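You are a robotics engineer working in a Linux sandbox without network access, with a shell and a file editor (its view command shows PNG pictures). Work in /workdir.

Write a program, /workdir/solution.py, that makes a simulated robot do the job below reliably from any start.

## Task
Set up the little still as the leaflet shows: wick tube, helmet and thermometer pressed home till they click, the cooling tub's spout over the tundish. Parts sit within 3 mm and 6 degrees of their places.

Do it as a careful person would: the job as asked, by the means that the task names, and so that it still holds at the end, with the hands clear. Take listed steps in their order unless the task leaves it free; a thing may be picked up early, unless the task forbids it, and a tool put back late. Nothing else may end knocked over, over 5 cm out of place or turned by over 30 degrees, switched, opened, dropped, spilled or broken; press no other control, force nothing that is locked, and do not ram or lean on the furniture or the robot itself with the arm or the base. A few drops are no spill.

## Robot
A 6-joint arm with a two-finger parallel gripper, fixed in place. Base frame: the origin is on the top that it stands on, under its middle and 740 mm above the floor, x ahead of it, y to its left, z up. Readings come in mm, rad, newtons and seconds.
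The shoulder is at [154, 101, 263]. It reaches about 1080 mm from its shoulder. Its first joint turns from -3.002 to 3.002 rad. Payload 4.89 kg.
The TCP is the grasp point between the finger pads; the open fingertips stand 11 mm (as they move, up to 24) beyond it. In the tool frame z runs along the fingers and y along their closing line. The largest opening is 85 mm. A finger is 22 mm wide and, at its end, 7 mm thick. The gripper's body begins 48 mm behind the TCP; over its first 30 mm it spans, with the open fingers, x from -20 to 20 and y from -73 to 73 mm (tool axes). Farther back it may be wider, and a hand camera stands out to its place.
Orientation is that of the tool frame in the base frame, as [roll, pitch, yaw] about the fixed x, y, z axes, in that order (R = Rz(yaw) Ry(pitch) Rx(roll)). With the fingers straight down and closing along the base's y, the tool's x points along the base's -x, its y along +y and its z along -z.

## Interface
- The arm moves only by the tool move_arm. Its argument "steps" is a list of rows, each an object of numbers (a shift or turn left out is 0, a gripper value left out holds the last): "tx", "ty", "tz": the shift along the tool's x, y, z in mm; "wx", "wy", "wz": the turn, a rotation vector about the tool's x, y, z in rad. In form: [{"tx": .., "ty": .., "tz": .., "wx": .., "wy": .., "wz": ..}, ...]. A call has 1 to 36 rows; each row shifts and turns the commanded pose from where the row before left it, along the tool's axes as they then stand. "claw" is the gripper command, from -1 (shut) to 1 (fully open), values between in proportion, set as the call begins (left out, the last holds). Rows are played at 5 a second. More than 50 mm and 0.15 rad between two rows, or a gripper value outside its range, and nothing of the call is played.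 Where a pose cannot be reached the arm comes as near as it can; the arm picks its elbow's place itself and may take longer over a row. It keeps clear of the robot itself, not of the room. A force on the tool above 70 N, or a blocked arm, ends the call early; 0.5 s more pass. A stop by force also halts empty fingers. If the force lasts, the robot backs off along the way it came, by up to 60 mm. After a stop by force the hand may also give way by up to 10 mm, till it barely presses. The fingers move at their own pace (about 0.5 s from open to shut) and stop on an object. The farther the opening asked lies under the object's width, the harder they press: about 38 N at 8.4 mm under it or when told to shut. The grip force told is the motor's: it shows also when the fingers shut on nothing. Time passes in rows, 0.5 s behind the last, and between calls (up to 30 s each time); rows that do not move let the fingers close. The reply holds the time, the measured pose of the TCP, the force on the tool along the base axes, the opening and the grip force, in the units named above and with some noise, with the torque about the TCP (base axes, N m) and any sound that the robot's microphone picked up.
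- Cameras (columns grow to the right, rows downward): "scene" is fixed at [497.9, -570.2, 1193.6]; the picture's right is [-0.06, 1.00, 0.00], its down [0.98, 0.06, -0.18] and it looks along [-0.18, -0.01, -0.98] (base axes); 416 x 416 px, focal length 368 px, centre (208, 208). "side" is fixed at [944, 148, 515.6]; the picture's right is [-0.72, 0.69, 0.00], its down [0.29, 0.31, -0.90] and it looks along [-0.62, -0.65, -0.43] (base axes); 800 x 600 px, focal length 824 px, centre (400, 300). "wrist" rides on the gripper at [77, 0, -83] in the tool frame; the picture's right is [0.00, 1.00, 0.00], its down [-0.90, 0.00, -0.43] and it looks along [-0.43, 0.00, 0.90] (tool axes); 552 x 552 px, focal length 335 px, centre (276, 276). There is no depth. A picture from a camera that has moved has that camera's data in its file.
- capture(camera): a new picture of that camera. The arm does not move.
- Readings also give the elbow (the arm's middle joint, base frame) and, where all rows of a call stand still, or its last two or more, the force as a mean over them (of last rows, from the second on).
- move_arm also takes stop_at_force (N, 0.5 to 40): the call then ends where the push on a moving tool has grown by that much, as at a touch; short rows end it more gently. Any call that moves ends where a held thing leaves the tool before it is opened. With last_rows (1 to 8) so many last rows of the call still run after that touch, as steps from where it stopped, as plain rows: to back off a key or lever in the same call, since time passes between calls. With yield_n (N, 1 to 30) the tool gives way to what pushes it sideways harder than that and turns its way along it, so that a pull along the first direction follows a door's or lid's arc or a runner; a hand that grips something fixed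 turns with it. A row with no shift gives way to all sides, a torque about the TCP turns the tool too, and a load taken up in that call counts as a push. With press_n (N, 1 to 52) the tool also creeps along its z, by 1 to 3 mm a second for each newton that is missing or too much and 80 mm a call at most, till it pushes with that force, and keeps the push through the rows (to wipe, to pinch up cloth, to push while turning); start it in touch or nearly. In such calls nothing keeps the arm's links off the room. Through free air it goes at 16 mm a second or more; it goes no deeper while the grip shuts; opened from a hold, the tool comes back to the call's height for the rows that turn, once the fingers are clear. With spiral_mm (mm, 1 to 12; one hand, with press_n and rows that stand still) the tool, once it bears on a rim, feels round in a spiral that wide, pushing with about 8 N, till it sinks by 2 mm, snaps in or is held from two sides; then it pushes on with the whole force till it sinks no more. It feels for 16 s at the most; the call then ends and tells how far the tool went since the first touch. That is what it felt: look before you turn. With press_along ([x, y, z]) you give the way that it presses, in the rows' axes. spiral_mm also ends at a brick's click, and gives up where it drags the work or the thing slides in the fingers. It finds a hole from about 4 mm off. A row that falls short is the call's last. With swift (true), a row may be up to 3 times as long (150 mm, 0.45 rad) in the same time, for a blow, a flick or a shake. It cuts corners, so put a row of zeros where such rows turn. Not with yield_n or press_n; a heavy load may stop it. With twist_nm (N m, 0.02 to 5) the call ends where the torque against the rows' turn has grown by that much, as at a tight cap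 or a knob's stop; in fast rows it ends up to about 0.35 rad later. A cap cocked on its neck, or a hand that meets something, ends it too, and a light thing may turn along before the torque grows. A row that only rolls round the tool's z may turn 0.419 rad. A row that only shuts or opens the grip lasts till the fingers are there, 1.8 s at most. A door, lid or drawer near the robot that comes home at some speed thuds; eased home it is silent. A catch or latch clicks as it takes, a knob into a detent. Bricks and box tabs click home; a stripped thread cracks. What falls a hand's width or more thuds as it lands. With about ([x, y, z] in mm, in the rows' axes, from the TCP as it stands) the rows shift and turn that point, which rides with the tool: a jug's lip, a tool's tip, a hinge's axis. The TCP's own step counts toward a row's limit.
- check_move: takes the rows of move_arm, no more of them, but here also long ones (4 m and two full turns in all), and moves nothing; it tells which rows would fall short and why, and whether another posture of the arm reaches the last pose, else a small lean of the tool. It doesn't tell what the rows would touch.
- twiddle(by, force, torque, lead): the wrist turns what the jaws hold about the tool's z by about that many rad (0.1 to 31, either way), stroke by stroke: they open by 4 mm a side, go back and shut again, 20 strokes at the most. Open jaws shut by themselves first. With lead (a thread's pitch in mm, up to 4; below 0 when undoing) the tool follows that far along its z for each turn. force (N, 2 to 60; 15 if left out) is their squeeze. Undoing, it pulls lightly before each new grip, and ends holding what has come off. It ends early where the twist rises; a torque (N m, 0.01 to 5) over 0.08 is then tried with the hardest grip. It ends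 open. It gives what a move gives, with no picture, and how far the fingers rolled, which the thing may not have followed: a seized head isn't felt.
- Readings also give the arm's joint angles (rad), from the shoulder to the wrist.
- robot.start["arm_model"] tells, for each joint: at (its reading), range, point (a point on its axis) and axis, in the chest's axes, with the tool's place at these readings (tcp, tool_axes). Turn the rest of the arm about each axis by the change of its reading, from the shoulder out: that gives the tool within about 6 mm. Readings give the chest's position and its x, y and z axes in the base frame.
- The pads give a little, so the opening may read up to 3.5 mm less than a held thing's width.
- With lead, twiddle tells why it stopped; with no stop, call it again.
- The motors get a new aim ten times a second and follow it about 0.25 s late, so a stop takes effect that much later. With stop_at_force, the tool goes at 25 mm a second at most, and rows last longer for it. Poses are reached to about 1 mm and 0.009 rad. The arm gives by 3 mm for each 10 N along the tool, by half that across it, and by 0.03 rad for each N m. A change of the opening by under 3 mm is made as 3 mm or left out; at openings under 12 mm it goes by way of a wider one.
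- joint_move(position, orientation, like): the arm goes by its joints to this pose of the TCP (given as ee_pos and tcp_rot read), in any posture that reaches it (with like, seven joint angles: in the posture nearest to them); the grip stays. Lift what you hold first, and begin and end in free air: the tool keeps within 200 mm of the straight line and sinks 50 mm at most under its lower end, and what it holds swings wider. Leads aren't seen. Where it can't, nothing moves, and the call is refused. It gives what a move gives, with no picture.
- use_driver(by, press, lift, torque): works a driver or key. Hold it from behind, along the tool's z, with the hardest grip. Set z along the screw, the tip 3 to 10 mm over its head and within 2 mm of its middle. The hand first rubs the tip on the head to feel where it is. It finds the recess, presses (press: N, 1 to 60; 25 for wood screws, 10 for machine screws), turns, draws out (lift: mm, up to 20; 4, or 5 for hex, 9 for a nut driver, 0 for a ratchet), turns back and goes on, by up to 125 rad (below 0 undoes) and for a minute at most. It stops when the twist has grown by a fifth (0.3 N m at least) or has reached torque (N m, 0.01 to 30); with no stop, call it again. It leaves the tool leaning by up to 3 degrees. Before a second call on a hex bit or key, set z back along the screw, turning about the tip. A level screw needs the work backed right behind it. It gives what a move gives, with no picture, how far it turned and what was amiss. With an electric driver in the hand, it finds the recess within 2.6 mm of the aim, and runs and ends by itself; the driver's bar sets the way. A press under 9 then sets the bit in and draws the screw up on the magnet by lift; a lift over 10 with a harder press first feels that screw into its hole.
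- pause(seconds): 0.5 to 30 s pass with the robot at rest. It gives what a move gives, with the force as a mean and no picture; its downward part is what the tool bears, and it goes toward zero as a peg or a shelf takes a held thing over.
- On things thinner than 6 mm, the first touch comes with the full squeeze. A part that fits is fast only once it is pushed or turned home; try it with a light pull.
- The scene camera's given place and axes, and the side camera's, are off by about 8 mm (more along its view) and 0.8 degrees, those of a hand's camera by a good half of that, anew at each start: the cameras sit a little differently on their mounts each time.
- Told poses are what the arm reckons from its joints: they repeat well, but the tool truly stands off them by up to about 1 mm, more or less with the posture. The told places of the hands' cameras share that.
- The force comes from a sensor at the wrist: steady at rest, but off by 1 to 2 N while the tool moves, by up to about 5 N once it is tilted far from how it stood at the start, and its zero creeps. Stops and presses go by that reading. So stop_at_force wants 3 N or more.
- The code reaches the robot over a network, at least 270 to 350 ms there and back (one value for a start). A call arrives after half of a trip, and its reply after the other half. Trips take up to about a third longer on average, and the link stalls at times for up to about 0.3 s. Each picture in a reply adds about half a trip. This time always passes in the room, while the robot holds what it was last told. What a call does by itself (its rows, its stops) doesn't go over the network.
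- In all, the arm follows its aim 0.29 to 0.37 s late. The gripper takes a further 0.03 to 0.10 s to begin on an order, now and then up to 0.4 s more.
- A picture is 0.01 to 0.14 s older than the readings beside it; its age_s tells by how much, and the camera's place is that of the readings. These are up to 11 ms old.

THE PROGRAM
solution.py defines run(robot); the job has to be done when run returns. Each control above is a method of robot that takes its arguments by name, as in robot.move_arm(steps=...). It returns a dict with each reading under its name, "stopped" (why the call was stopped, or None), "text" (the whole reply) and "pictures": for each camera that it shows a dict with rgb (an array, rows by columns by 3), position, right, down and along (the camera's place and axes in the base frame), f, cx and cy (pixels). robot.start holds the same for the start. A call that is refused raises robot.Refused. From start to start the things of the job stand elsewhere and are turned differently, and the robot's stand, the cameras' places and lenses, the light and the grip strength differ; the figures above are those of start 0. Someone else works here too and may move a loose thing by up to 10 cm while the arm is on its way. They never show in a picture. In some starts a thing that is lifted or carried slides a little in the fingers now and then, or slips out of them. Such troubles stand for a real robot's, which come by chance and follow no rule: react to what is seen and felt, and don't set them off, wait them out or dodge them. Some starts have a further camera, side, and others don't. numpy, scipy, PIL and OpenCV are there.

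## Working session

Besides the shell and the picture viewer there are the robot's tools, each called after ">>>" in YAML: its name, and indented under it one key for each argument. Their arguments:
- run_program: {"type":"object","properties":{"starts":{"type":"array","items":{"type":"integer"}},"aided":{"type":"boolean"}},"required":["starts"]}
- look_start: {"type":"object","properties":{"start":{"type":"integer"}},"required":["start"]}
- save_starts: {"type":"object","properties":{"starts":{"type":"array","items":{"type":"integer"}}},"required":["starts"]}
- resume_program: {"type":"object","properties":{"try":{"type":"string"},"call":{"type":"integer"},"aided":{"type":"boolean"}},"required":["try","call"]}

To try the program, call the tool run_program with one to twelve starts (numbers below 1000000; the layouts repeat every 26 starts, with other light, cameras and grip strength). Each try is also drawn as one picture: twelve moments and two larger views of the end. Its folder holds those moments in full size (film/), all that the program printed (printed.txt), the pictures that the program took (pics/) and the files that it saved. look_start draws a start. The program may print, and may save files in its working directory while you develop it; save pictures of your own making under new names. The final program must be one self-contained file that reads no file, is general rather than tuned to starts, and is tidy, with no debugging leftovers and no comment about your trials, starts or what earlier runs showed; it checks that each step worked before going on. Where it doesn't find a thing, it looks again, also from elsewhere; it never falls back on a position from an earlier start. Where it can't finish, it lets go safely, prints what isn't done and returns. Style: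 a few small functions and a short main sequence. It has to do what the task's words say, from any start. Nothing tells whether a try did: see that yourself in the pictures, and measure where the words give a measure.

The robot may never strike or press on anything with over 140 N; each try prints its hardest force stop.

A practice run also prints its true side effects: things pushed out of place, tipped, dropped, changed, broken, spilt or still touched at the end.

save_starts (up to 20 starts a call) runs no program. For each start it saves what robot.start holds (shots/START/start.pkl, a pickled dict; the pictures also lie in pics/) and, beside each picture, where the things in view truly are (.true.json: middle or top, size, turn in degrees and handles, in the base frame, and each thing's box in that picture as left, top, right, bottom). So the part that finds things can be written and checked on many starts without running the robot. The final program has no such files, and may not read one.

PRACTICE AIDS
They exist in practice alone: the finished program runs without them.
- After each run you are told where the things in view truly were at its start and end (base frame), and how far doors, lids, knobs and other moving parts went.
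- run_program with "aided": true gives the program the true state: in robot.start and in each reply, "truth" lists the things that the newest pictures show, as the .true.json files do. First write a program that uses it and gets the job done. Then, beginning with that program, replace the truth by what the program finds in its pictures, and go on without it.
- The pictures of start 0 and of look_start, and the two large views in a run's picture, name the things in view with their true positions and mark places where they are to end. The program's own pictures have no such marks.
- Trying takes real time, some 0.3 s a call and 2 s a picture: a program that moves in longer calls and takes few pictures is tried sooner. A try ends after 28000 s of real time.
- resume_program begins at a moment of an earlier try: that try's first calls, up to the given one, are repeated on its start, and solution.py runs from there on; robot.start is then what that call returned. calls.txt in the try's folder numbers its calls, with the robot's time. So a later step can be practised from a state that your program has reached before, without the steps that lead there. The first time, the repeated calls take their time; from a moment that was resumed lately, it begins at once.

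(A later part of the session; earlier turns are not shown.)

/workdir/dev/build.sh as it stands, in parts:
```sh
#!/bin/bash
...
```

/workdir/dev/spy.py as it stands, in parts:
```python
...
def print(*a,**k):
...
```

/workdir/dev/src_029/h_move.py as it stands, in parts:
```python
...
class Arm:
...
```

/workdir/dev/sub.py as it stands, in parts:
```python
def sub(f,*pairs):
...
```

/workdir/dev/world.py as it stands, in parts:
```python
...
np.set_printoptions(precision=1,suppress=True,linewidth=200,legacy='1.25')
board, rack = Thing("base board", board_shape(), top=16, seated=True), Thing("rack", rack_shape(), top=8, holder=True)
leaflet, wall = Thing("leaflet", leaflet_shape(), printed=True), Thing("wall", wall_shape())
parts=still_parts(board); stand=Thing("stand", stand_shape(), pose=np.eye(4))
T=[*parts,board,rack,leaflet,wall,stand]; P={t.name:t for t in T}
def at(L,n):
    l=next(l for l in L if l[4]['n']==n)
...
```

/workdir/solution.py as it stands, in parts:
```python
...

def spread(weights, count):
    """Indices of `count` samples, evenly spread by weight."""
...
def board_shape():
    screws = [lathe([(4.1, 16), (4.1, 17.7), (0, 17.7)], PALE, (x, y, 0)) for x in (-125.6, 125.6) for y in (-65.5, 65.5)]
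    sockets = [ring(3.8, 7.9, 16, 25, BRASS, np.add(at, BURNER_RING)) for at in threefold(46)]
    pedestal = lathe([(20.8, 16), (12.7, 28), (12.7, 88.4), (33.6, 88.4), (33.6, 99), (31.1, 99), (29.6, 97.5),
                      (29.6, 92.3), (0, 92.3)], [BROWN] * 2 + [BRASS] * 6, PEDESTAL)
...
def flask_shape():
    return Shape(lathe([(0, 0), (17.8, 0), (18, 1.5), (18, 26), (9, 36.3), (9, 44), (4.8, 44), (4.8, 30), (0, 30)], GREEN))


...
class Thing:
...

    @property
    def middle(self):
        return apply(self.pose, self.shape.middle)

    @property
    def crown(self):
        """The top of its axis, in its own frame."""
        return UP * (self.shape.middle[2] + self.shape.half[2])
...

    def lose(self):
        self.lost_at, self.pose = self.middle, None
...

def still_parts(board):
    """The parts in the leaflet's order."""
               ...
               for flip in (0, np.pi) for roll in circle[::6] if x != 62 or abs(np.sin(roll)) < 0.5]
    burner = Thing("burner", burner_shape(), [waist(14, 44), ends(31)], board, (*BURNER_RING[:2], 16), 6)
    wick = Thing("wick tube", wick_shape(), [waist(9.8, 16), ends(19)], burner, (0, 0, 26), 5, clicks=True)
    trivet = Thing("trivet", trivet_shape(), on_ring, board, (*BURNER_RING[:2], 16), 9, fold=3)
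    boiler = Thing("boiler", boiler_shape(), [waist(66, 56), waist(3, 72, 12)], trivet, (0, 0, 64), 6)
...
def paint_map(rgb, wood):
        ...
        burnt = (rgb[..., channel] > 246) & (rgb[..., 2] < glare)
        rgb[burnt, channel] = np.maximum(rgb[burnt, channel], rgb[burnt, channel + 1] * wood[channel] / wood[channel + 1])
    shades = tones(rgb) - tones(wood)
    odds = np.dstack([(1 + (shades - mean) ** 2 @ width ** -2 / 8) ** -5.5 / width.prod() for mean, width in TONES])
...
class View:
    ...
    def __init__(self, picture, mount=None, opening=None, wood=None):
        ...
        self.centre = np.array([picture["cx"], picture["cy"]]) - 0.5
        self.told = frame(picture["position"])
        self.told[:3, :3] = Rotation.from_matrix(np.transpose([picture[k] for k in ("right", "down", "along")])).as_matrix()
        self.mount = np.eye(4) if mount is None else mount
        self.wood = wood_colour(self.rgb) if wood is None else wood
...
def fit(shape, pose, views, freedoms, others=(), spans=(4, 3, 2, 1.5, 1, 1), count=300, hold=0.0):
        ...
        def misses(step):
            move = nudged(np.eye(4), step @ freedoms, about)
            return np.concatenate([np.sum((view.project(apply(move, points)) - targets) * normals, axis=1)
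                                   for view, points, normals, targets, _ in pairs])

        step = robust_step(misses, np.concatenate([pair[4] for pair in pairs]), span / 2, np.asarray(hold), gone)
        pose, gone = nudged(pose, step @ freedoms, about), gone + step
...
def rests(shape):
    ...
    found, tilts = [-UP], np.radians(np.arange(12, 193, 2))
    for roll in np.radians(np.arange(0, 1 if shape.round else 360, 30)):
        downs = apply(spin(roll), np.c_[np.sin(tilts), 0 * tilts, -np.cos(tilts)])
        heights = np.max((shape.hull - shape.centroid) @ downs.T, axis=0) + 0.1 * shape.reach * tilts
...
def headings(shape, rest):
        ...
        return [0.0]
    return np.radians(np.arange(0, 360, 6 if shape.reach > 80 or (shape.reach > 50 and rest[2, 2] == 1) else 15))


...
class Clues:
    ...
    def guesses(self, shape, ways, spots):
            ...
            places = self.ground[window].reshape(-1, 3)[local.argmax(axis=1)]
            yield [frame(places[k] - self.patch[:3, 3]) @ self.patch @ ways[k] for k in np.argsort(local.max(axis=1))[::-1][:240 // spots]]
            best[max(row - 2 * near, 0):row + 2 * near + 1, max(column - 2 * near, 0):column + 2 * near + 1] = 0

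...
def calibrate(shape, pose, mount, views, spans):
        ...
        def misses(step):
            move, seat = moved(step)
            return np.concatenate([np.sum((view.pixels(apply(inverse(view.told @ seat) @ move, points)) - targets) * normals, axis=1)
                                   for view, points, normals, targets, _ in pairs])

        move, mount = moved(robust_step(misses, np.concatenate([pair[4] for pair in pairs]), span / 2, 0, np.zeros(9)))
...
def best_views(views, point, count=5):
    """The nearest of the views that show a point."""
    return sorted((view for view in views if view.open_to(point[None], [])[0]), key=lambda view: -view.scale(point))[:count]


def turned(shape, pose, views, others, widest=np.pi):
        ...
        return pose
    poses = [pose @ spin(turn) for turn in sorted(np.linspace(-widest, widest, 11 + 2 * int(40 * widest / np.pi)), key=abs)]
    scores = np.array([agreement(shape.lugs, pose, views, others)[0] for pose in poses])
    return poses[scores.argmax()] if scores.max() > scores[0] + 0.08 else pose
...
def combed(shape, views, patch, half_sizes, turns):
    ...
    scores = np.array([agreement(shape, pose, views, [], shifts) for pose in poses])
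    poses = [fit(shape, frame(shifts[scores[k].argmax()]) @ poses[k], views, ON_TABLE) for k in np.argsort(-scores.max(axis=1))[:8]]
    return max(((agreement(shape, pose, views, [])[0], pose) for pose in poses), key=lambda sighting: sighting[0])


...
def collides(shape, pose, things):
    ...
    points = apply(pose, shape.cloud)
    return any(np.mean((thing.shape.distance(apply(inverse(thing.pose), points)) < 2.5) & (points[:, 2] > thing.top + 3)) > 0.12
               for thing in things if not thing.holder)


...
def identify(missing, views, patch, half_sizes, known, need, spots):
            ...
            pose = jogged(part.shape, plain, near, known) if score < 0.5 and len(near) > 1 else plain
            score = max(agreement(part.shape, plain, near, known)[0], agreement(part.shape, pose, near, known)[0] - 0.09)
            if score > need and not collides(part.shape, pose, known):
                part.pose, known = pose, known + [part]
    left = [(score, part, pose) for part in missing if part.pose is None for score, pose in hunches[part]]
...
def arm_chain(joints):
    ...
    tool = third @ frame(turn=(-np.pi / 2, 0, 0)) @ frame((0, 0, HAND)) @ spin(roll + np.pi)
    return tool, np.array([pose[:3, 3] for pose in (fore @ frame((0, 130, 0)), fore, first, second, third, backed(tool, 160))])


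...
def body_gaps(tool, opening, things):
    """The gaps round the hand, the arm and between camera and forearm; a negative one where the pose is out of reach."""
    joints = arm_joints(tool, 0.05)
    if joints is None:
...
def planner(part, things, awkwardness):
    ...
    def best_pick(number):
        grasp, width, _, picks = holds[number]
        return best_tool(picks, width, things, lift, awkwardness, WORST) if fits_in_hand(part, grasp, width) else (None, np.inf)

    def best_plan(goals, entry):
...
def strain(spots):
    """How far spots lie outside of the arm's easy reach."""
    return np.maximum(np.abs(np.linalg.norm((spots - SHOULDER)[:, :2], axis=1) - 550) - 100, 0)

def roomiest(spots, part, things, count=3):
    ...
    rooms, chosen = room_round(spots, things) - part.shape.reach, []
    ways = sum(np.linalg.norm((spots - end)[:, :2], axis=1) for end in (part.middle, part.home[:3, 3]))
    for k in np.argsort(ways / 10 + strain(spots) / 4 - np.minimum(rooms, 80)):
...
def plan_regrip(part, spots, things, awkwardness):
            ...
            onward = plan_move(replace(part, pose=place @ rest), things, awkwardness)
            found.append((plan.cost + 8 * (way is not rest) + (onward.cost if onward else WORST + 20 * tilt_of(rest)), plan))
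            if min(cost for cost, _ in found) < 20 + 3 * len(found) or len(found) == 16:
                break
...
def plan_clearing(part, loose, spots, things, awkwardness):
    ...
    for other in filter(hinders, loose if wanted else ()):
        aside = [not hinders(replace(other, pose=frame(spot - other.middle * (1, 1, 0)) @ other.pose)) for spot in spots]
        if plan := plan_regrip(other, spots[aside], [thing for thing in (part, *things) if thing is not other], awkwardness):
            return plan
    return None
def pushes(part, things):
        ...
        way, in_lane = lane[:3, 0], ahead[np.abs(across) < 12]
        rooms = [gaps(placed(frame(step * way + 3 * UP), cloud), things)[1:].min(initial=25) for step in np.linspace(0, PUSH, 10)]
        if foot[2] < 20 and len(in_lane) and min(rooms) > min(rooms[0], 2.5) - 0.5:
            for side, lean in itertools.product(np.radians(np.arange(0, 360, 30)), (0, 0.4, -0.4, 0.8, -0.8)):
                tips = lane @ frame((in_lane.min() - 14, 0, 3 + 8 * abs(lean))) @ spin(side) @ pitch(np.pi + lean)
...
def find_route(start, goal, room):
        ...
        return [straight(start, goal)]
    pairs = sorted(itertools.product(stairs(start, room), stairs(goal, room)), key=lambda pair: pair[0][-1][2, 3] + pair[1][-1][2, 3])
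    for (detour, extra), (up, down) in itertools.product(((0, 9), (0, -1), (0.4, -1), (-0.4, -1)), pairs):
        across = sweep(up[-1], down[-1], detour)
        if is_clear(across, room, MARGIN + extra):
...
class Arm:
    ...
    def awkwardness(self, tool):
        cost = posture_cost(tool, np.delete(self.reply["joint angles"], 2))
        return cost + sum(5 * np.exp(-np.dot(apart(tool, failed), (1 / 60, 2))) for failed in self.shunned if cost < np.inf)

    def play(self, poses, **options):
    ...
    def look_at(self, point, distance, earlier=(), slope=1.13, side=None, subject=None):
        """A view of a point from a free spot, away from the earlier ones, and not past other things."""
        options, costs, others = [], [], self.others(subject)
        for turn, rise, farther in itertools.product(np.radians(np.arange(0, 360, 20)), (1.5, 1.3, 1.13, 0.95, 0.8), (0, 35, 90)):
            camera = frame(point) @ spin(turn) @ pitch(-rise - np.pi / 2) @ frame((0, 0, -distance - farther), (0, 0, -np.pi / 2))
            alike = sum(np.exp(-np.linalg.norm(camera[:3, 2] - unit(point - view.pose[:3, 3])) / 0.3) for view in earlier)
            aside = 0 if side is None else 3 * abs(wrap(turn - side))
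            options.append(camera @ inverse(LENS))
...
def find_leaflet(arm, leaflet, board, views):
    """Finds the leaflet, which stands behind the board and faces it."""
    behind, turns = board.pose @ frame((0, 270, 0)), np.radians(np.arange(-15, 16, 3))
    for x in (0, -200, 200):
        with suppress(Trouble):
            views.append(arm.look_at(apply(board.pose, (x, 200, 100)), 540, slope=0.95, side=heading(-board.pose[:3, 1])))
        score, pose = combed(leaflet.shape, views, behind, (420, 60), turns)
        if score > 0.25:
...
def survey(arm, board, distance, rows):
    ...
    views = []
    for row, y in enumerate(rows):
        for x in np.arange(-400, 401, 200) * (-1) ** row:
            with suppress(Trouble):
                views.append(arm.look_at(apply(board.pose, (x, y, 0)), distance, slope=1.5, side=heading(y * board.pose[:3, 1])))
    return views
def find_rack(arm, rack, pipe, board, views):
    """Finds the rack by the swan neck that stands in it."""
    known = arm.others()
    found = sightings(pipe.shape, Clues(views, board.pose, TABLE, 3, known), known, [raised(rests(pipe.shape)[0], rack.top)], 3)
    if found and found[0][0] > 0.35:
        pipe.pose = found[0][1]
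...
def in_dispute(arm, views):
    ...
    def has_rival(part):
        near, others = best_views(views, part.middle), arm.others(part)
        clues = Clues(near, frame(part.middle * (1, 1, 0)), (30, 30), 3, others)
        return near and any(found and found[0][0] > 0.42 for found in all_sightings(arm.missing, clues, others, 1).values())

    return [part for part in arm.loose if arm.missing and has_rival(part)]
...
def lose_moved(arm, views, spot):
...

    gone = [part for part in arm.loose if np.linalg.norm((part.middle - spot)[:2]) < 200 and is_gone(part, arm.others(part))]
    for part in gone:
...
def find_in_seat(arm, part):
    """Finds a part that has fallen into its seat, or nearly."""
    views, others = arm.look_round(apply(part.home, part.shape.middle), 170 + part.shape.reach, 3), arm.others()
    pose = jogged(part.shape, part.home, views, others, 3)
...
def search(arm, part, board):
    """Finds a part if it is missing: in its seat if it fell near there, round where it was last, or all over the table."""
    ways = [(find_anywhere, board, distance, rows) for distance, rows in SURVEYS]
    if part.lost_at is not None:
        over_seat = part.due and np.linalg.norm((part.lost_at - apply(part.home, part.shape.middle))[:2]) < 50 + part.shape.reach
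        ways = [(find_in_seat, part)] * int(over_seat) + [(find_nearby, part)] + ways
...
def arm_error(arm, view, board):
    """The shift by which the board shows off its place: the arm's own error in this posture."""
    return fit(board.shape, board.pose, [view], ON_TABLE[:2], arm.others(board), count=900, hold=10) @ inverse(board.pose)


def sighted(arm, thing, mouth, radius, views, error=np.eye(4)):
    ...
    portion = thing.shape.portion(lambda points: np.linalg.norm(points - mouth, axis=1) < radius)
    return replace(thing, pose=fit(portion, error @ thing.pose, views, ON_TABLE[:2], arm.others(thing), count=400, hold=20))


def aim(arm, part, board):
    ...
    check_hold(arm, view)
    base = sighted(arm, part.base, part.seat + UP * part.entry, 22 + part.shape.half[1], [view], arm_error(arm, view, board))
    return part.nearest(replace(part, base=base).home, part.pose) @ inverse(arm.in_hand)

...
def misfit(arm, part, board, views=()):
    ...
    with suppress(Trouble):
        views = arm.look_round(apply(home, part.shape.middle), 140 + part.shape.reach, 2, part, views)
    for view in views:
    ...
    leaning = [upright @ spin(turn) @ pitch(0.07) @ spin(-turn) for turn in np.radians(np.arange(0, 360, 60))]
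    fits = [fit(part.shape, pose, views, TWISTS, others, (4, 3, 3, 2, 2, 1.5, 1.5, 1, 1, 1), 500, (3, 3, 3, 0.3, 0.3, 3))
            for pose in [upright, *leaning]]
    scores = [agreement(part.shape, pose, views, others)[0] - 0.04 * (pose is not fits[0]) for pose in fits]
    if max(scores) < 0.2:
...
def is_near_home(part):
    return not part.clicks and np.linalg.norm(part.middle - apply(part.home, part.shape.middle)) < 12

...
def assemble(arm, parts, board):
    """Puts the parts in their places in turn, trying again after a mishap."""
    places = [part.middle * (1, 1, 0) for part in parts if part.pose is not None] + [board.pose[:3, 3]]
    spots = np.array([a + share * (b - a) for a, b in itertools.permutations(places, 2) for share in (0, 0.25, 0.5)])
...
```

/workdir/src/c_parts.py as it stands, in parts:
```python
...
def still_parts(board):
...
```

```bash
cd /workdir && cat dev/spy.py; cat dev/ev.sh; cat dev/table.py; df -h /workdir | tail -1; du -sh runs
```

```text
import pickle,time,sys,traceback
np.set_printoptions(precision=1,suppress=True,linewidth=200,legacy='1.25')
LOG=[]; TXT=open('trace.txt','w'); S=None; STOP=None
def say(*a): print(f'#{S.n}',*a,file=TXT,flush=True)
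def stack():
    f=sys._getframe(2); out=[]; part=''
    while f:
        n=f.f_code.co_name
        if n in ('install','study','search','misfit','take_stock','sits_right') and not part: part=f.f_locals['part'].name
        if n not in ('look','wrapped','run','<module>','play','<genexpr>','assemble','go') and f.f_globals is globals(): out.append(n)
        f=f.f_back
    return part+':'+'<'.join(o for o in out if o!='install')
class Spy:
    def __init__(s,r): s.r=r; s.start=r.start; s.Refused=r.Refused; s.truth={t['name'].split()[-1]:t for t in r.start.get('truth',[])}; s.last=r.start; s.n=0; s.arm=None
    def move_arm(s,**k):
        s.n+=1; s.last=r=s.r.move_arm(**k)
        if (r['stopped'] and 'as was asked' not in r['stopped']) or 'press_n' in k or 'heard' in r['text']: say('   MOVE',stack(),[a for a in k if a not in('steps','press_along')],' | '.join(l.split(';')[0] for l in r['text'].split('\n') if not l.startswith(('chest','joint','elbow','tcp_rot','time','ee_pos','torque','grip_f','mean'))))
        return r
    def capture(s,**k):
        s.n+=1; c=s.r.capture(**k)
        for t in c.get('truth',[]):
            n=t['name'].split()[-1]; o=s.truth.get(n); s.truth[n]=t
            if o and np.linalg.norm(np.subtract(o['centre'],t['centre']))>3 and not (s.cur and tn(s.cur)==n and not stack().count('take')): say('   TRUTH MOVED',n,o['centre'],t['centre'],t['tilt'])
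        for p in c['pictures'].values():
            p=dict(p); p['rgb']=cv2.imencode('.jpg',p['rgb'],[1,93,cv2.IMWRITE_JPEG_SAMPLING_FACTOR,cv2.IMWRITE_JPEG_SAMPLING_FACTOR_444])[1]
            a=s.arm; LOG.append((stack(),p,{k:v for k,v in s.last.items() if k!='pictures'},c.get('truth'),dict(n=s.n,mount=a.mount,wood=a.wood,load=a.load and a.load.name,seated=[t.name for t in a.things if t.seated],poses={t.name:t.pose for t in a.things})))
        return c
    cur=None
def tn(p): return {'wick tube':'tube','swan neck':'pipe','base board':'board'}.get(p.name,p.name)
def terr(p):
    t=S.truth.get(tn(p))
    if t is None or p.pose is None: return 'none' if p.pose is None else f'{p.middle} tilt {np.degrees(tilt_of(p.pose)):.0f}'
    h=apply(p.pose,p.shape.hull); c=p.middle if p.name not in('worm',) else p.middle
    y=''
    if p.fold!=ROUND and t['tilt']<10: y=f" yaw {np.degrees(wrap(heading(p.pose[:3,0])-np.radians(t['yaw']-90*(p.name=='tub')),2*np.pi/p.fold)):.1f}"
    return f"err {c-t['centre']} tilt {np.degrees(tilt_of(p.pose)):.1f}/{t['tilt']}{y}"
def hook(name,after,before=None):
    f=globals()[name]
    def wrapped(*a,**k):
        b=before(*a) if before else None; t0=time.process_time()
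        try: r=f(*a,**k)
        except Trouble as e: say(' ',name,'TROUBLE',e); raise
        try: m=after(r,b,*a) if not (name=='plan_move' and sys._getframe(1).f_code.co_name=='plan_regrip') else None
        except Exception as e: m=f'HOOK {e!r}'
        if m is not None: say(' ',name,m,*([f'{time.process_time()-t0:.0f}s'] if time.process_time()-t0>8 else []))
        return r
    globals()[name]=wrapped
class Quit(BaseException): pass
def _inst(arm,part,*a):
    S.cur=part; say('==',part.name,S.last['time'],'try',part.tries,terr(part))
    if STOP==part.name: raise Quit
def _fe(r,b,arm,board,rack,leaf,wall,parts):
    for p in parts: say('    ',p.name,terr(p))
    t=S.truth.get('leaflet'); return f"mount {arm.mount[:3,3]} board {board.pose[:2,3]} leaflet {leaf.pose[:2,3]} {t and t['centre']} rack {rack.pose is not None and (inverse(board.pose)@rack.pose)[:3,3]}"
_init=Arm.__init__
def _i(s,*a): _init(s,*a); S.arm=s
Arm.__init__=_i
hook('install',lambda *a:None,_inst); hook('find_everything',_fe)
hook('find_board',lambda v,b,arm,board,sc:f"{agreement(board.shape,board.pose,[v],[])[0]:.2f} {board.pose[:2,3]}")
hook('combed',lambda r,b,*a:f"{r[0]:.2f}")
hook('calibrate_on',lambda r,b,arm,board,V,o:f"{agreement(board.shape,board.pose,V,[])[0]:.2f} {arm.mount[:3,3]} {np.degrees(turn_between(np.eye(4),arm.mount))}")
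hook('survey',lambda V,b,*a:len(V))
hook('identify',lambda r,b,parts,views,*a:None if not b else f"found {[(p.name,round(agreement(p.shape,p.pose,best_views(views,p.middle),S.arm.others(p))[0],2)) for p in b if p.pose is not None]} missing {[p.name for p in parts if p.pose is None]}",lambda parts,*a:[p for p in parts if p.pose is None])
hook('locate',lambda r,b,p,v,o,*a:f"{agreement(p.shape,p.pose,v[-1:],o)[0]:.2f} moved {p.pose[:3,3]-b[:3,3]} {terr(p)}",lambda p,*a:p.pose)
hook('plan_move',lambda r,b,p,*a:'None' if r is None else f"cost {r.cost:.1f} w {r.width} lift {r.lift} lean {np.degrees(np.pi-tilt_of(r.pick)):.0f}/{np.degrees(np.pi-tilt_of(r.drop)):.0f} at {r.pick[:3,3]}")
hook('plan_regrip',lambda r,b,p,*a:'None' if r is None else f"cost {r.cost:.1f} lean {np.degrees(np.pi-tilt_of(r.pick)):.0f}/{np.degrees(np.pi-tilt_of(r.drop)):.0f} to {r.drop[:3,3]} tilt {np.degrees(tilt_of(r.drop@inverse(r.pick)@p.pose)):.0f}")
hook('plan_clearing',lambda r,b,*a:r and f'{r.part.name} cost {r.cost:.1f} to {r.drop[:3,3]}')
hook('take',lambda r,b,arm,*a:f"width {arm.opening} F {arm.force}")
hook('check_hold',lambda r,b,arm,v:f"{agreement(arm.load.shape,arm.load.pose,[v],[])[0]:.2f} d {(arm.in_hand-b)[:3,3]} {np.degrees(b[:3,:3]@turn_between(b,arm.in_hand))} {terr(arm.load)}",lambda arm,v:arm.in_hand.copy())
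hook('sighted',lambda r,b,arm,t,m,rad,v,e=np.eye(4):f"{t.name} {e[:2,3]} + {(r.pose-t.pose-e)[:2,3]}")
hook('lower',lambda r,b,arm,p,drop:f"{r} {(arm.tool-drop)[:3,3]} F {arm.force-b}",lambda arm,*a:arm.force)
hook('press',lambda r,b,arm,u,f:f"clicked {arm.clicked} sank {(arm.tool-b[0])[:3,3]} calls {S.n-b[1]} F {arm.force-u}",lambda arm,u,f:(arm.tool,S.n))
hook('in_dispute',lambda r,b,*a:[p.name for p in r] or None)
hook('misfit',lambda r,b,arm,p,*a:f"{p.name} {r[0]:.2f} score {agreement(p.shape,p.pose,r[1],arm.others(p))[0]:.2f} crown {apply(p.pose-p.nearest(p.home,p.pose),p.crown)} {terr(p)}")
for _n in ('push_home','set_down','let_go','recheck','straighten','push_free'): hook(_n,lambda *a:'')
hook('put',lambda *a:None)
for _n in ('study','find_in_seat','find_nearby'): hook(_n,lambda r,b,arm,p,*a:f"{p.name} {terr(p)}")
hook('search',lambda r,b,arm,p,*a:f"{p.name} {terr(p)}" if b else None,lambda arm,p,*a:p.pose is None)
hook('find_anywhere',lambda *a:'')
hook('lose_moved',lambda r,b,arm,*a:f"LOST {[p.name for p in arm.missing]}" if r else None)
hook('seat',lambda r,b,arm,p,drop:f"{r} {(arm.tool-drop)[:3,3]} F {arm.force-b}",lambda arm,*a:arm.force)
hook('jogged',lambda r,b,sh,po,v,o,*a:f"{agreement(sh,po,v,o)[0]:.2f} -> {agreement(sh,r,v,o)[0]:.2f} tilt {np.degrees(tilt_of(po)):.0f} -> {np.degrees(tilt_of(r)):.0f} at {apply(r,sh.middle)}")
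_run=run; _print=print
def print(*a,**k):
    if 'file' in k: return _print(*a,**k)
    say('PRINT',*a)
    if 'in place' not in str(a[0]) or 'Stopped' in str(a[0]): _print(*a)
def run(robot):
    global S
    S=Spy(robot)
    try: _run(S)
    except Quit: pass
    except Exception as e: say(traceback.format_exc()); _print('CRASH',repr(e))
    finally: pickle.dump(LOG,open('log.pkl','wb')); pickle.dump({t.name:t.pose for t in S.arm.things},open('poses.pkl','wb')); say('END',S.last['time'],time.process_time())
#!/bin/bash
for d in /workdir/runs/$1*; do echo "--${d##*/} $(tail -1 $d/trace.txt)"; grep -E "PRINT|TRUTH MOVED|push_home $|plan_regrip|find_in_seat|stopped|Traceback" $d/trace.txt | grep -v "in place$" | cut -c1-${2:-190}; done
# table.py globs : final true offsets (board frame), each part; reference = mean of burner & flask? no: racked pipe
exec(open('/workdir/dev/see.py').read().split("if __name__")[0])
A=(-72.5,12.8); Q=(87.5,12.8); F=(87.5,-47.2)
REF=dict(burner=(*A,32),tube=(*A,52),trivet=(*A,51),boiler=(*A,116),sieve=(*A,149),helmet=(*A,177),thermometer=(*A,252),pipe=(6.8,12.8,206.4),worm=(*Q,138),tub=(87.5,-4,126),flask=(*F,38),tundish=(*F,62))
print(' '*8+''.join(f'{k[:7]:>12}' for k in REF)); E=[]
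for d in sorted(sum((glob.glob(f'/workdir/runs/{g}') for g in sys.argv[1:]),[])):
    try: L=getlog(d.split('/')[-1])
    except Exception: continue
    p=next(x for l in L for x in l[3] or [] if 'pipe' in x['name']); ch=np.array(L[0][2]['chest axes']); yaw=np.round(np.radians(p['yaw'])/(np.pi/2))*np.pi/2+heading(ch[0])
    B=frame([*p['centre'][:2],0])@spin(yaw)@frame((-306.9,-72.8,0))
    t={x['name'].split()[-1]:x for l in L for x in l[3] or []}
    e=np.array([[*(apply(inverse(B),t[k]['centre'])-ref),t[k]['tilt']] for k,ref in REF.items()]); E.append(e)
    print(f"{d.split('/')[-1].replace('start',''):8}"+''.join(f"{a:5.1f}{b:5.1f}{'t%d'%c if 0<c<10 else '  ' if c==0 else '!!'}" for a,b,z,c in e))
E=np.array(E); print('median  '+''.join(f"{a:5.1f}{b:5.1f}  " for a,b,z,c in np.median(E,0)))
/dev/vda        252G  5.4G   76G   7% /
3.5G	runs
```

```bash
cd /workdir && cp -r src /tmp/src_pre_tidy && cat > /tmp/e2.py <<'EOF'
exec(open('/workdir/dev/sub.py').read())
import re,glob
sub('a_head',
'''def spread(weights, count):''',
'''def all_round(step):
    """Angles round the whole circle, so many degrees apart."""
    return np.radians(np.arange(0, 360, step))


def level_distance(a, b):
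    """How far points lie apart, seen from above."""
    return np.linalg.norm(np.subtract(a, b)[..., :2], axis=-1)


def spread(weights, count):''')
for f in glob.glob('/workdir/src/[b-j]*.py'):
    s=open(f).read()
    s=re.sub(r'np\.radians\(np\.arange\(0, 360, (\d+)\)\)',r'all_round(\1)',s)
    open(f,'w').write(s)
sub('c_parts',
'''    screws = [lathe([(4.1, 16), (4.1, 17.7), (0, 17.7)], PALE, (x, y, 0)) for x in (-125.6, 125.6) for y in (-65.5, 65.5)]
''','''    screws = [lathe([(4.1, 16), (4.1, 17.7), (0, 17.7)], PALE, (x, y, 0))
              for x in (-125.6, 125.6) for y in (-65.5, 65.5)]
''',
'''(9, 44), (4.8, 44), (4.8, 30), (0, 30)], GREEN))''','''(9, 44), (4.8, 44), (4.8, 30),
                        (0, 30)], GREEN))''',
between('c_parts','def still_parts(board):','    burner = Thing'),
'''def ring_grips():
    """Grips on the trivet's ring: across it, or from over and under it between the legs."""
    across = [(spin(turn) @ frame((0, 42.8, 66)) @ spin(flip), 14.5, 0)
              for turn in all_round(15)[:8] for flip in (0, np.pi)]
    flat = [(spin(turn) @ frame((0, 43.5, 66), (flip, 0, 0)), 8, 4)
            for turn in np.radians((30, 60, 90)) for flip in (-np.pi / 2, np.pi / 2)]
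    return across + flat


def bend_grips():
    """Grips along the swan neck's tube."""
    places = ((62, 42.2, 0, 0), (44, 41.5, -0.07, 0.3), (80, 38.3, 0.217, 0.5), (120, 29.5, 0.217, 3))
    return [(frame((x, 0, z), (0, slope, 0)) @ spin(flip) @ frame(turn=(roll, 0, 0)) @ pitch(np.pi / 2), 8.8, drawback)
            for x, z, slope, drawback in places for flip in (0, np.pi) for roll in all_round(90 if slope else 180)]


def still_parts(board):
    """The parts in the leaflet's order."""
    spout_in_sight = [waist(54, 58, 1.5 + 1.5 * np.cos(turn), turn) for turn in all_round(15)]
''',
'trivet_shape(), on_ring,','trivet_shape(), ring_grips(),',
'''    pipe = Thing("swan neck", pipe_shape(), on_bend, helmet, (0, 0, 51.5), 18, 6, fold=1, bridges_to=worm, wobbly=True)
''','''    pipe = Thing("swan neck", pipe_shape(), bend_grips(), helmet, (0, 0, 51.5), 18, 6,
                 fold=1, bridges_to=worm, wobbly=True)
''')
sub('d_view',
'''        rgb[burnt, channel] = np.maximum(rgb[burnt, channel], rgb[burnt, channel + 1] * wood[channel] / wood[channel + 1])
''','''        as_wood = rgb[burnt, channel + 1] * wood[channel] / wood[channel + 1]
        rgb[burnt, channel] = np.maximum(rgb[burnt, channel], as_wood)
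''',
'''        self.told = frame(picture["position"])
        self.told[:3, :3] = Rotation.from_matrix(np.transpose([picture[k] for k in ("right", "down", "along")])).as_matrix()
''','''        axes = np.transpose([picture[axis] for axis in ("right", "down", "along")])
        self.told = frame(picture["position"], Rotation.from_matrix(axes).as_rotvec())
''')
sub('e_find',
'''    return np.radians(np.arange(0, 360, 6 if shape.reach > 80 or (shape.reach > 50 and rest[2, 2] == 1) else 15))
''','''    return all_round(6 if shape.reach > 80 or (shape.reach > 50 and rest[2, 2] == 1) else 15)
''',
'''    for roll in np.radians(np.arange(0, 1 if shape.round else 360, 30)):
''','''    for roll in all_round(360 if shape.round else 30):
''',
'''            yield [frame(places[k] - self.patch[:3, 3]) @ self.patch @ ways[k] for k in np.argsort(local.max(axis=1))[::-1][:240 // spots]]
''','''            likeliest = np.argsort(local.max(axis=1))[::-1][:240 // spots]
            yield [frame(places[k] - self.patch[:3, 3]) @ self.patch @ ways[k] for k in likeliest]
''',
'''            return np.concatenate([np.sum((view.pixels(apply(inverse(view.told @ seat) @ move, points)) - targets) * normals, axis=1)
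                                   for view, points, normals, targets, _ in pairs])
''','''            return np.concatenate([
                np.sum((view.pixels(apply(inverse(view.told @ seat) @ move, points)) - targets) * normals, axis=1)
                for view, points, normals, targets, _ in pairs])
''',
'''    return sorted((view for view in views if view.open_to(point[None], [])[0]), key=lambda view: -view.scale(point))[:count]
''','''    showing = [view for view in views if view.open_to(point[None], [])[0]]
    return sorted(showing, key=lambda view: -view.scale(point))[:count]
''',
'''    poses = [pose @ spin(turn) for turn in sorted(np.linspace(-widest, widest, 11 + 2 * int(40 * widest / np.pi)), key=abs)]
''','''    turns = np.linspace(-widest, widest, 11 + 2 * int(40 * widest / np.pi))
    poses = [pose @ spin(turn) for turn in sorted(turns, key=abs)]
''',
'''    poses = [fit(shape, frame(shifts[scores[k].argmax()]) @ poses[k], views, ON_TABLE) for k in np.argsort(-scores.max(axis=1))[:8]]
''','''    poses = [fit(shape, frame(shifts[scores[k].argmax()]) @ poses[k], views, ON_TABLE)
             for k in np.argsort(-scores.max(axis=1))[:8]]
''',
'''    return any(np.mean((thing.shape.distance(apply(inverse(thing.pose), points)) < 2.5) & (points[:, 2] > thing.top + 3)) > 0.12
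               for thing in things if not thing.holder)
''','''    overlaps = ((thing.shape.distance(apply(inverse(thing.pose), points)) < 2.5) & (points[:, 2] > thing.top + 3)
                for thing in things if not thing.holder)
    return any(overlap.mean() > 0.12 for overlap in overlaps)
''',
'''            score = max(agreement(part.shape, plain, near, known)[0], agreement(part.shape, pose, near, known)[0] - 0.09)
''','''            score = max(agreement(part.shape, plain, near, known)[0],
                        agreement(part.shape, pose, near, known)[0] - 0.09)
''')
sub('f_arm',
'''    return tool, np.array([pose[:3, 3] for pose in (fore @ frame((0, 130, 0)), fore, first, second, third, backed(tool, 160))])
''','''    links = (fore @ frame((0, 130, 0)), fore, first, second, third, backed(tool, 160))
    return tool, np.array([pose[:3, 3] for pose in links])
''')
sub('g_plan',
'''    """The gaps round the hand, the arm and between camera and forearm; a negative one where the pose is out of reach."""
''','''    """The gaps round the hand, the arm and between camera and forearm; a negative one if the pose is out of reach."""
''',
'''        return best_tool(picks, width, things, lift, awkwardness, WORST) if fits_in_hand(part, grasp, width) else (None, np.inf)
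''','''        if not fits_in_hand(part, grasp, width):
            return None, np.inf
        return best_tool(picks, width, things, lift, awkwardness, WORST)
''',
'''            found.append((plan.cost + 8 * (way is not rest) + (onward.cost if onward else WORST + 20 * tilt_of(rest)), plan))
''','''            later = onward.cost if onward else WORST + 20 * tilt_of(rest)
            found.append((plan.cost + 8 * (way is not rest) + later, plan))
''',
'''        aside = [not hinders(replace(other, pose=frame(spot - other.middle * (1, 1, 0)) @ other.pose)) for spot in spots]
        if plan := plan_regrip(other, spots[aside], [thing for thing in (part, *things) if thing is not other], awkwardness):
''','''        aside = [not hinders(replace(other, pose=frame(spot - other.foot) @ other.pose)) for spot in spots]
        rest = [thing for thing in (part, *things) if thing is not other]
        if plan := plan_regrip(other, spots[aside], rest, awkwardness):
''',
'''        rooms = [gaps(placed(frame(step * way + 3 * UP), cloud), things)[1:].min(initial=25) for step in np.linspace(0, PUSH, 10)]
''','''        rooms = [gaps(placed(frame(step * way + 3 * UP), cloud), things)[1:].min(initial=25)
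                 for step in np.linspace(0, PUSH, 10)]
''',
'''    pairs = sorted(itertools.product(stairs(start, room), stairs(goal, room)), key=lambda pair: pair[0][-1][2, 3] + pair[1][-1][2, 3])
''','''    pairs = sorted(itertools.product(stairs(start, room), stairs(goal, room)),
                   key=lambda pair: sum(path[-1][2, 3] for path in pair))
''',
"np.maximum(np.abs(np.linalg.norm((spots - SHOULDER)[:, :2], axis=1) - 550) - 100, 0)","np.maximum(np.abs(level_distance(spots, SHOULDER) - 550) - 100, 0)",
"sum(np.linalg.norm((spots - end)[:, :2], axis=1) for end in (part.middle, part.home[:3, 3]))","level_distance(spots, part.middle) + level_distance(spots, part.home[:3, 3])")
sub('c_parts',
'''    @property
    def crown(self):''','''    @property
    def foot(self):
        """The spot on the table under its middle."""
        return self.middle * (1, 1, 0)

    @property
    def crown(self):''',
'''    def lose(self):''','''    @property
    def home_middle(self):
        return apply(self.home, self.shape.middle)

    def lose(self):''')
sub('h_move',
'''        return cost + sum(5 * np.exp(-np.dot(apart(tool, failed), (1 / 60, 2))) for failed in self.shunned if cost < np.inf)
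''','''        if cost < np.inf:
            cost += sum(5 * np.exp(-np.dot(apart(tool, failed), (1 / 60, 2))) for failed in self.shunned)
        return cost
''',
'''            camera = frame(point) @ spin(turn) @ pitch(-rise - np.pi / 2) @ frame((0, 0, -distance - farther), (0, 0, -np.pi / 2))
            alike = sum(np.exp(-np.linalg.norm(camera[:3, 2] - unit(point - view.pose[:3, 3])) / 0.3) for view in earlier)
''','''            camera = backed(frame(point) @ spin(turn) @ pitch(-rise - np.pi / 2) @ spin(-np.pi / 2), distance + farther)
            alike = sum(np.exp(-np.linalg.norm(camera[:3, 2] - sight) / 0.3) for sight in sights)
''',
'''        options, costs, others = [], [], self.others(subject)
''','''        options, costs, others = [], [], self.others(subject)
        sights = [unit(point - view.pose[:3, 3]) for view in earlier]
''')
sub('i_look',
'''    behind, turns = board.pose @ frame((0, 270, 0)), np.radians(np.arange(-15, 16, 3))
''','''    behind, front = board.pose @ frame((0, 270, 0)), heading(-board.pose[:3, 1])
''',
"slope=0.95, side=heading(-board.pose[:3, 1])))","slope=0.95, side=front))",
"behind, (420, 60), turns)","behind, (420, 60), np.radians(np.arange(-15, 16, 3)))",
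'''    for row, y in enumerate(rows):
''','''    for row, y in enumerate(rows):
        side = heading(y * board.pose[:3, 1])
''',
"distance, slope=1.5, side=heading(y * board.pose[:3, 1])))","distance, slope=1.5, side=side))",
'''    known = arm.others()
    found = sightings(pipe.shape, Clues(views, board.pose, TABLE, 3, known), known, [raised(rests(pipe.shape)[0], rack.top)], 3)
''','''    known, standing = arm.others(), raised(rests(pipe.shape)[0], rack.top)
    found = sightings(pipe.shape, Clues(views, board.pose, TABLE, 3, known), known, [standing], 3)
''',
'''        clues = Clues(near, frame(part.middle * (1, 1, 0)), (30, 30), 3, others)
        return near and any(found and found[0][0] > 0.42 for found in all_sightings(arm.missing, clues, others, 1).values())
''','''        rivals = near and all_sightings(arm.missing, Clues(near, frame(part.foot), (30, 30), 3, others), others, 1)
        return rivals and any(found and found[0][0] > 0.42 for found in rivals.values())
''',
"np.linalg.norm((part.middle - spot)[:2]) < 200 and","level_distance(part.middle, spot) < 200 and",
'''    """Finds a part if it is missing: in its seat if it fell near there, round where it was last, or all over the table."""
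''','''    """Finds a part if it is missing: in its seat if it fell near there, round where it was last, or anywhere."""
''',
"np.linalg.norm((part.lost_at - apply(part.home, part.shape.middle))[:2]) < 50","level_distance(part.lost_at, part.home_middle) < 50",
"arm.look_round(apply(part.home, part.shape.middle), 170","arm.look_round(part.home_middle, 170")
sub('j_job',
'''    return fit(board.shape, board.pose, [view], ON_TABLE[:2], arm.others(board), count=900, hold=10) @ inverse(board.pose)
''','''    seen = fit(board.shape, board.pose, [view], ON_TABLE[:2], arm.others(board), count=900, hold=10)
    return seen @ inverse(board.pose)
''',
'''    return replace(thing, pose=fit(portion, error @ thing.pose, views, ON_TABLE[:2], arm.others(thing), count=400, hold=20))
''','''    seen = fit(portion, error @ thing.pose, views, ON_TABLE[:2], arm.others(thing), count=400, hold=20)
    return replace(thing, pose=seen)
''',
'''    base = sighted(arm, part.base, part.seat + UP * part.entry, 22 + part.shape.half[1], [view], arm_error(arm, view, board))
''','''    mouth = part.seat + UP * part.entry
    base = sighted(arm, part.base, mouth, 22 + part.shape.half[1], [view], arm_error(arm, view, board))
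''',
'''    fits = [fit(part.shape, pose, views, TWISTS, others, (4, 3, 3, 2, 2, 1.5, 1.5, 1, 1, 1), 500, (3, 3, 3, 0.3, 0.3, 3))
            for pose in [upright, part.pose, *leaning]]
''','''    spans, hold = (4, 3, 3, 2, 2, 1.5, 1.5, 1, 1, 1), (3, 3, 3, 0.3, 0.3, 3)
    fits = [fit(part.shape, pose, views, TWISTS, others, spans, 500, hold) for pose in [upright, part.pose, *leaning]]
''',
"arm.look_round(apply(home, part.shape.middle), 140","arm.look_round(part.home_middle, 140",
"np.linalg.norm(part.middle - apply(part.home, part.shape.middle)) < 12","np.linalg.norm(part.middle - part.home_middle) < 12",
"[part.middle * (1, 1, 0) for part in parts if part.pose is not None] + [board.pose[:3, 3]]","[part.foot for part in parts if part.pose is not None] + [board.pose[:3, 3]]",
'''    board, rack = Thing("base board", board_shape(), top=16, seated=True), Thing("rack", rack_shape(), top=8, holder=True)
    leaflet, wall = Thing("leaflet", leaflet_shape(), printed=True), Thing("wall", wall_shape())
    parts = still_parts(board)
    arm = Arm(robot, [*parts, board, rack, leaflet, wall, Thing("stand", stand_shape(), pose=np.eye(4))])
''','''    board = Thing("base board", board_shape(), top=16, seated=True)
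    rack = Thing("rack", rack_shape(), top=8, holder=True)
    leaflet = Thing("leaflet", leaflet_shape(), printed=True)
    wall, stand = Thing("wall", wall_shape()), Thing("stand", stand_shape(), pose=np.eye(4))
    parts = still_parts(board)
    arm = Arm(robot, [*parts, board, rack, leaflet, wall, stand])
''')
EOF
python /tmp/e2.py && awk 'length>120 {print FILENAME":"FNR": "length": "$0}' src/*.py; dev/build.sh; python dev/lint.py solution.py | grep -v "unused local"; cat dev/world.py
```

```text
2146 solution.py
undefined set()
unused set()
unused attrs set() set()
lines >120: 0 max 120
long functions [('planner', 29), ('check_hold', 23)]
exec(open('/workdir/dev/see.py').read().split("if __name__")[0])
np.set_printoptions(precision=1,suppress=True,linewidth=200,legacy='1.25')
board, rack = Thing("base board", board_shape(), top=16, seated=True), Thing("rack", rack_shape(), top=8, holder=True)
leaflet, wall = Thing("leaflet", leaflet_shape(), printed=True), Thing("wall", wall_shape())
parts=still_parts(board); stand=Thing("stand", stand_shape(), pose=np.eye(4))
T=[*parts,board,rack,leaflet,wall,stand]; P={t.name:t for t in T}
def at(L,n):
    l=next(l for l in L if l[4]['n']==n)
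    for t in T: t.pose=l[4]['poses'][t.name]
    return l
def armat(l):
    class R: start=l[2]
    a=Arm(R,T); a.mount,a.wood=l[4]['mount'],l[4]['wood']; return a
def tru(l,p): return next((t for t in l[3] or [] if t['name'].split()[-1]=={'wick tube':'tube','swan neck':'pipe','base board':'board'}.get(p.name,p.name)),None)
```

```bash
cd /workdir && export OMP_NUM_THREADS=1 OPENBLAS_NUM_THREADS=1 && ls runs | tail -12 && cat > /tmp/smoke.py <<'EOF'
exec(open('/workdir/dev/world.py').read())
L=getlog(sys.argv[1])
print([ (len(p.grips), round(float(sum(g[0].sum() for g in p.grips)),3)) for p in parts])
l=next(l for l in L if 'take' in l[0]); at(L,l[4]['n']); arm=armat(l)
for p in (parts[0],):
    pl=plan_move(p,arm.others(p),arm.awkwardness); print(p.name,round(pl.cost,3),pl.pick[:3,3])
places=[p.middle*(1,1,0) for p in parts]+[board.pose[:3,3]]
spots=np.array([a+s*(b-a) for a,b in itertools.permutations(places,2) for s in (0,.25,.5)])
pl=plan_regrip(parts[0],spots,arm.others(parts[0]),arm.awkwardness); print(round(pl.cost,3),pl.drop[:3,3])
print(plan_clearing(parts[0],parts[1:],spots,arm.others(parts[0]),arm.awkwardness))
print(plan_push(parts[1],arm.others(parts[1]),arm.awkwardness)[0][:3,3])
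V=[viewof(l) for l in L if 'survey' in l[0] or 'circle' in l[0]]
for v in V: v.mount=arm.mount
goal=[]; arm.travel=lambda g,w:goal.append(g); arm.look=lambda:V[0]
arm.look_at(parts[3].middle,200,V[:2]); print(goal[0][:3].round(2))
rack.pose=None
for p in parts: p.pose=None
find_rack(arm,rack,parts[10],board,V); print(rack.pose[:3,3])
identify(arm.missing,V,board.pose,TABLE,arm.others(),0.5,4); print([p.name for p in arm.missing], parts[1].middle)
parts[-1].pose=None
print([p.name for p in in_dispute(arm,V)])
EOF
R=$(ls runs | grep 029_start130); (timeout 560 python /tmp/smoke.py $R > /tmp/s_new.txt 2>&1 &) ; SRC=/workdir/dev/src_029 timeout 560 python /tmp/smoke.py $R > /tmp/s_old.txt 2>&1; sleep 8; cat /tmp/s_new.txt; echo; diff /tmp/s_new.txt /tmp/s_old.txt && echo same
```

```text
028_start109
028_start113
028_start124
029_start130
029_start131
029_start132
029_start133
029_start136
029_start139
029_start141
029_start142
029_start143
[(2, 35.5), (2, 25.3), (22, 1305.626), (2, 77.0), (2, 35.5), (2, 94.0), (2, 47.0), (1, 30.0), (24, 1344.0), (2, 116.0), (28, 3271.2), (1, 23.0)]
burner 5.421 [ 164.9 -695.5   30.8]
2.784 [ 154.5 -666.7   28.8]
None
[ 400.3 -400.    26.9]
[[  -0.2   -1.    -0.   506.4]
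 [  -1.     0.2   -0.2 -668.4]
 [   0.2    0.    -1.   133. ]]
[ 229. -331.    0.]
['worm'] [ 415.7 -415.5    9.5]
['tundish']

same
```

```bash
cd /workdir && cp -r src dev/src_030 && dev/build.sh dev/spy.py && rm -rf runs/01[0-9]_* && du -sh runs
```

```text
2242 solution.py
2.4G	runs
```

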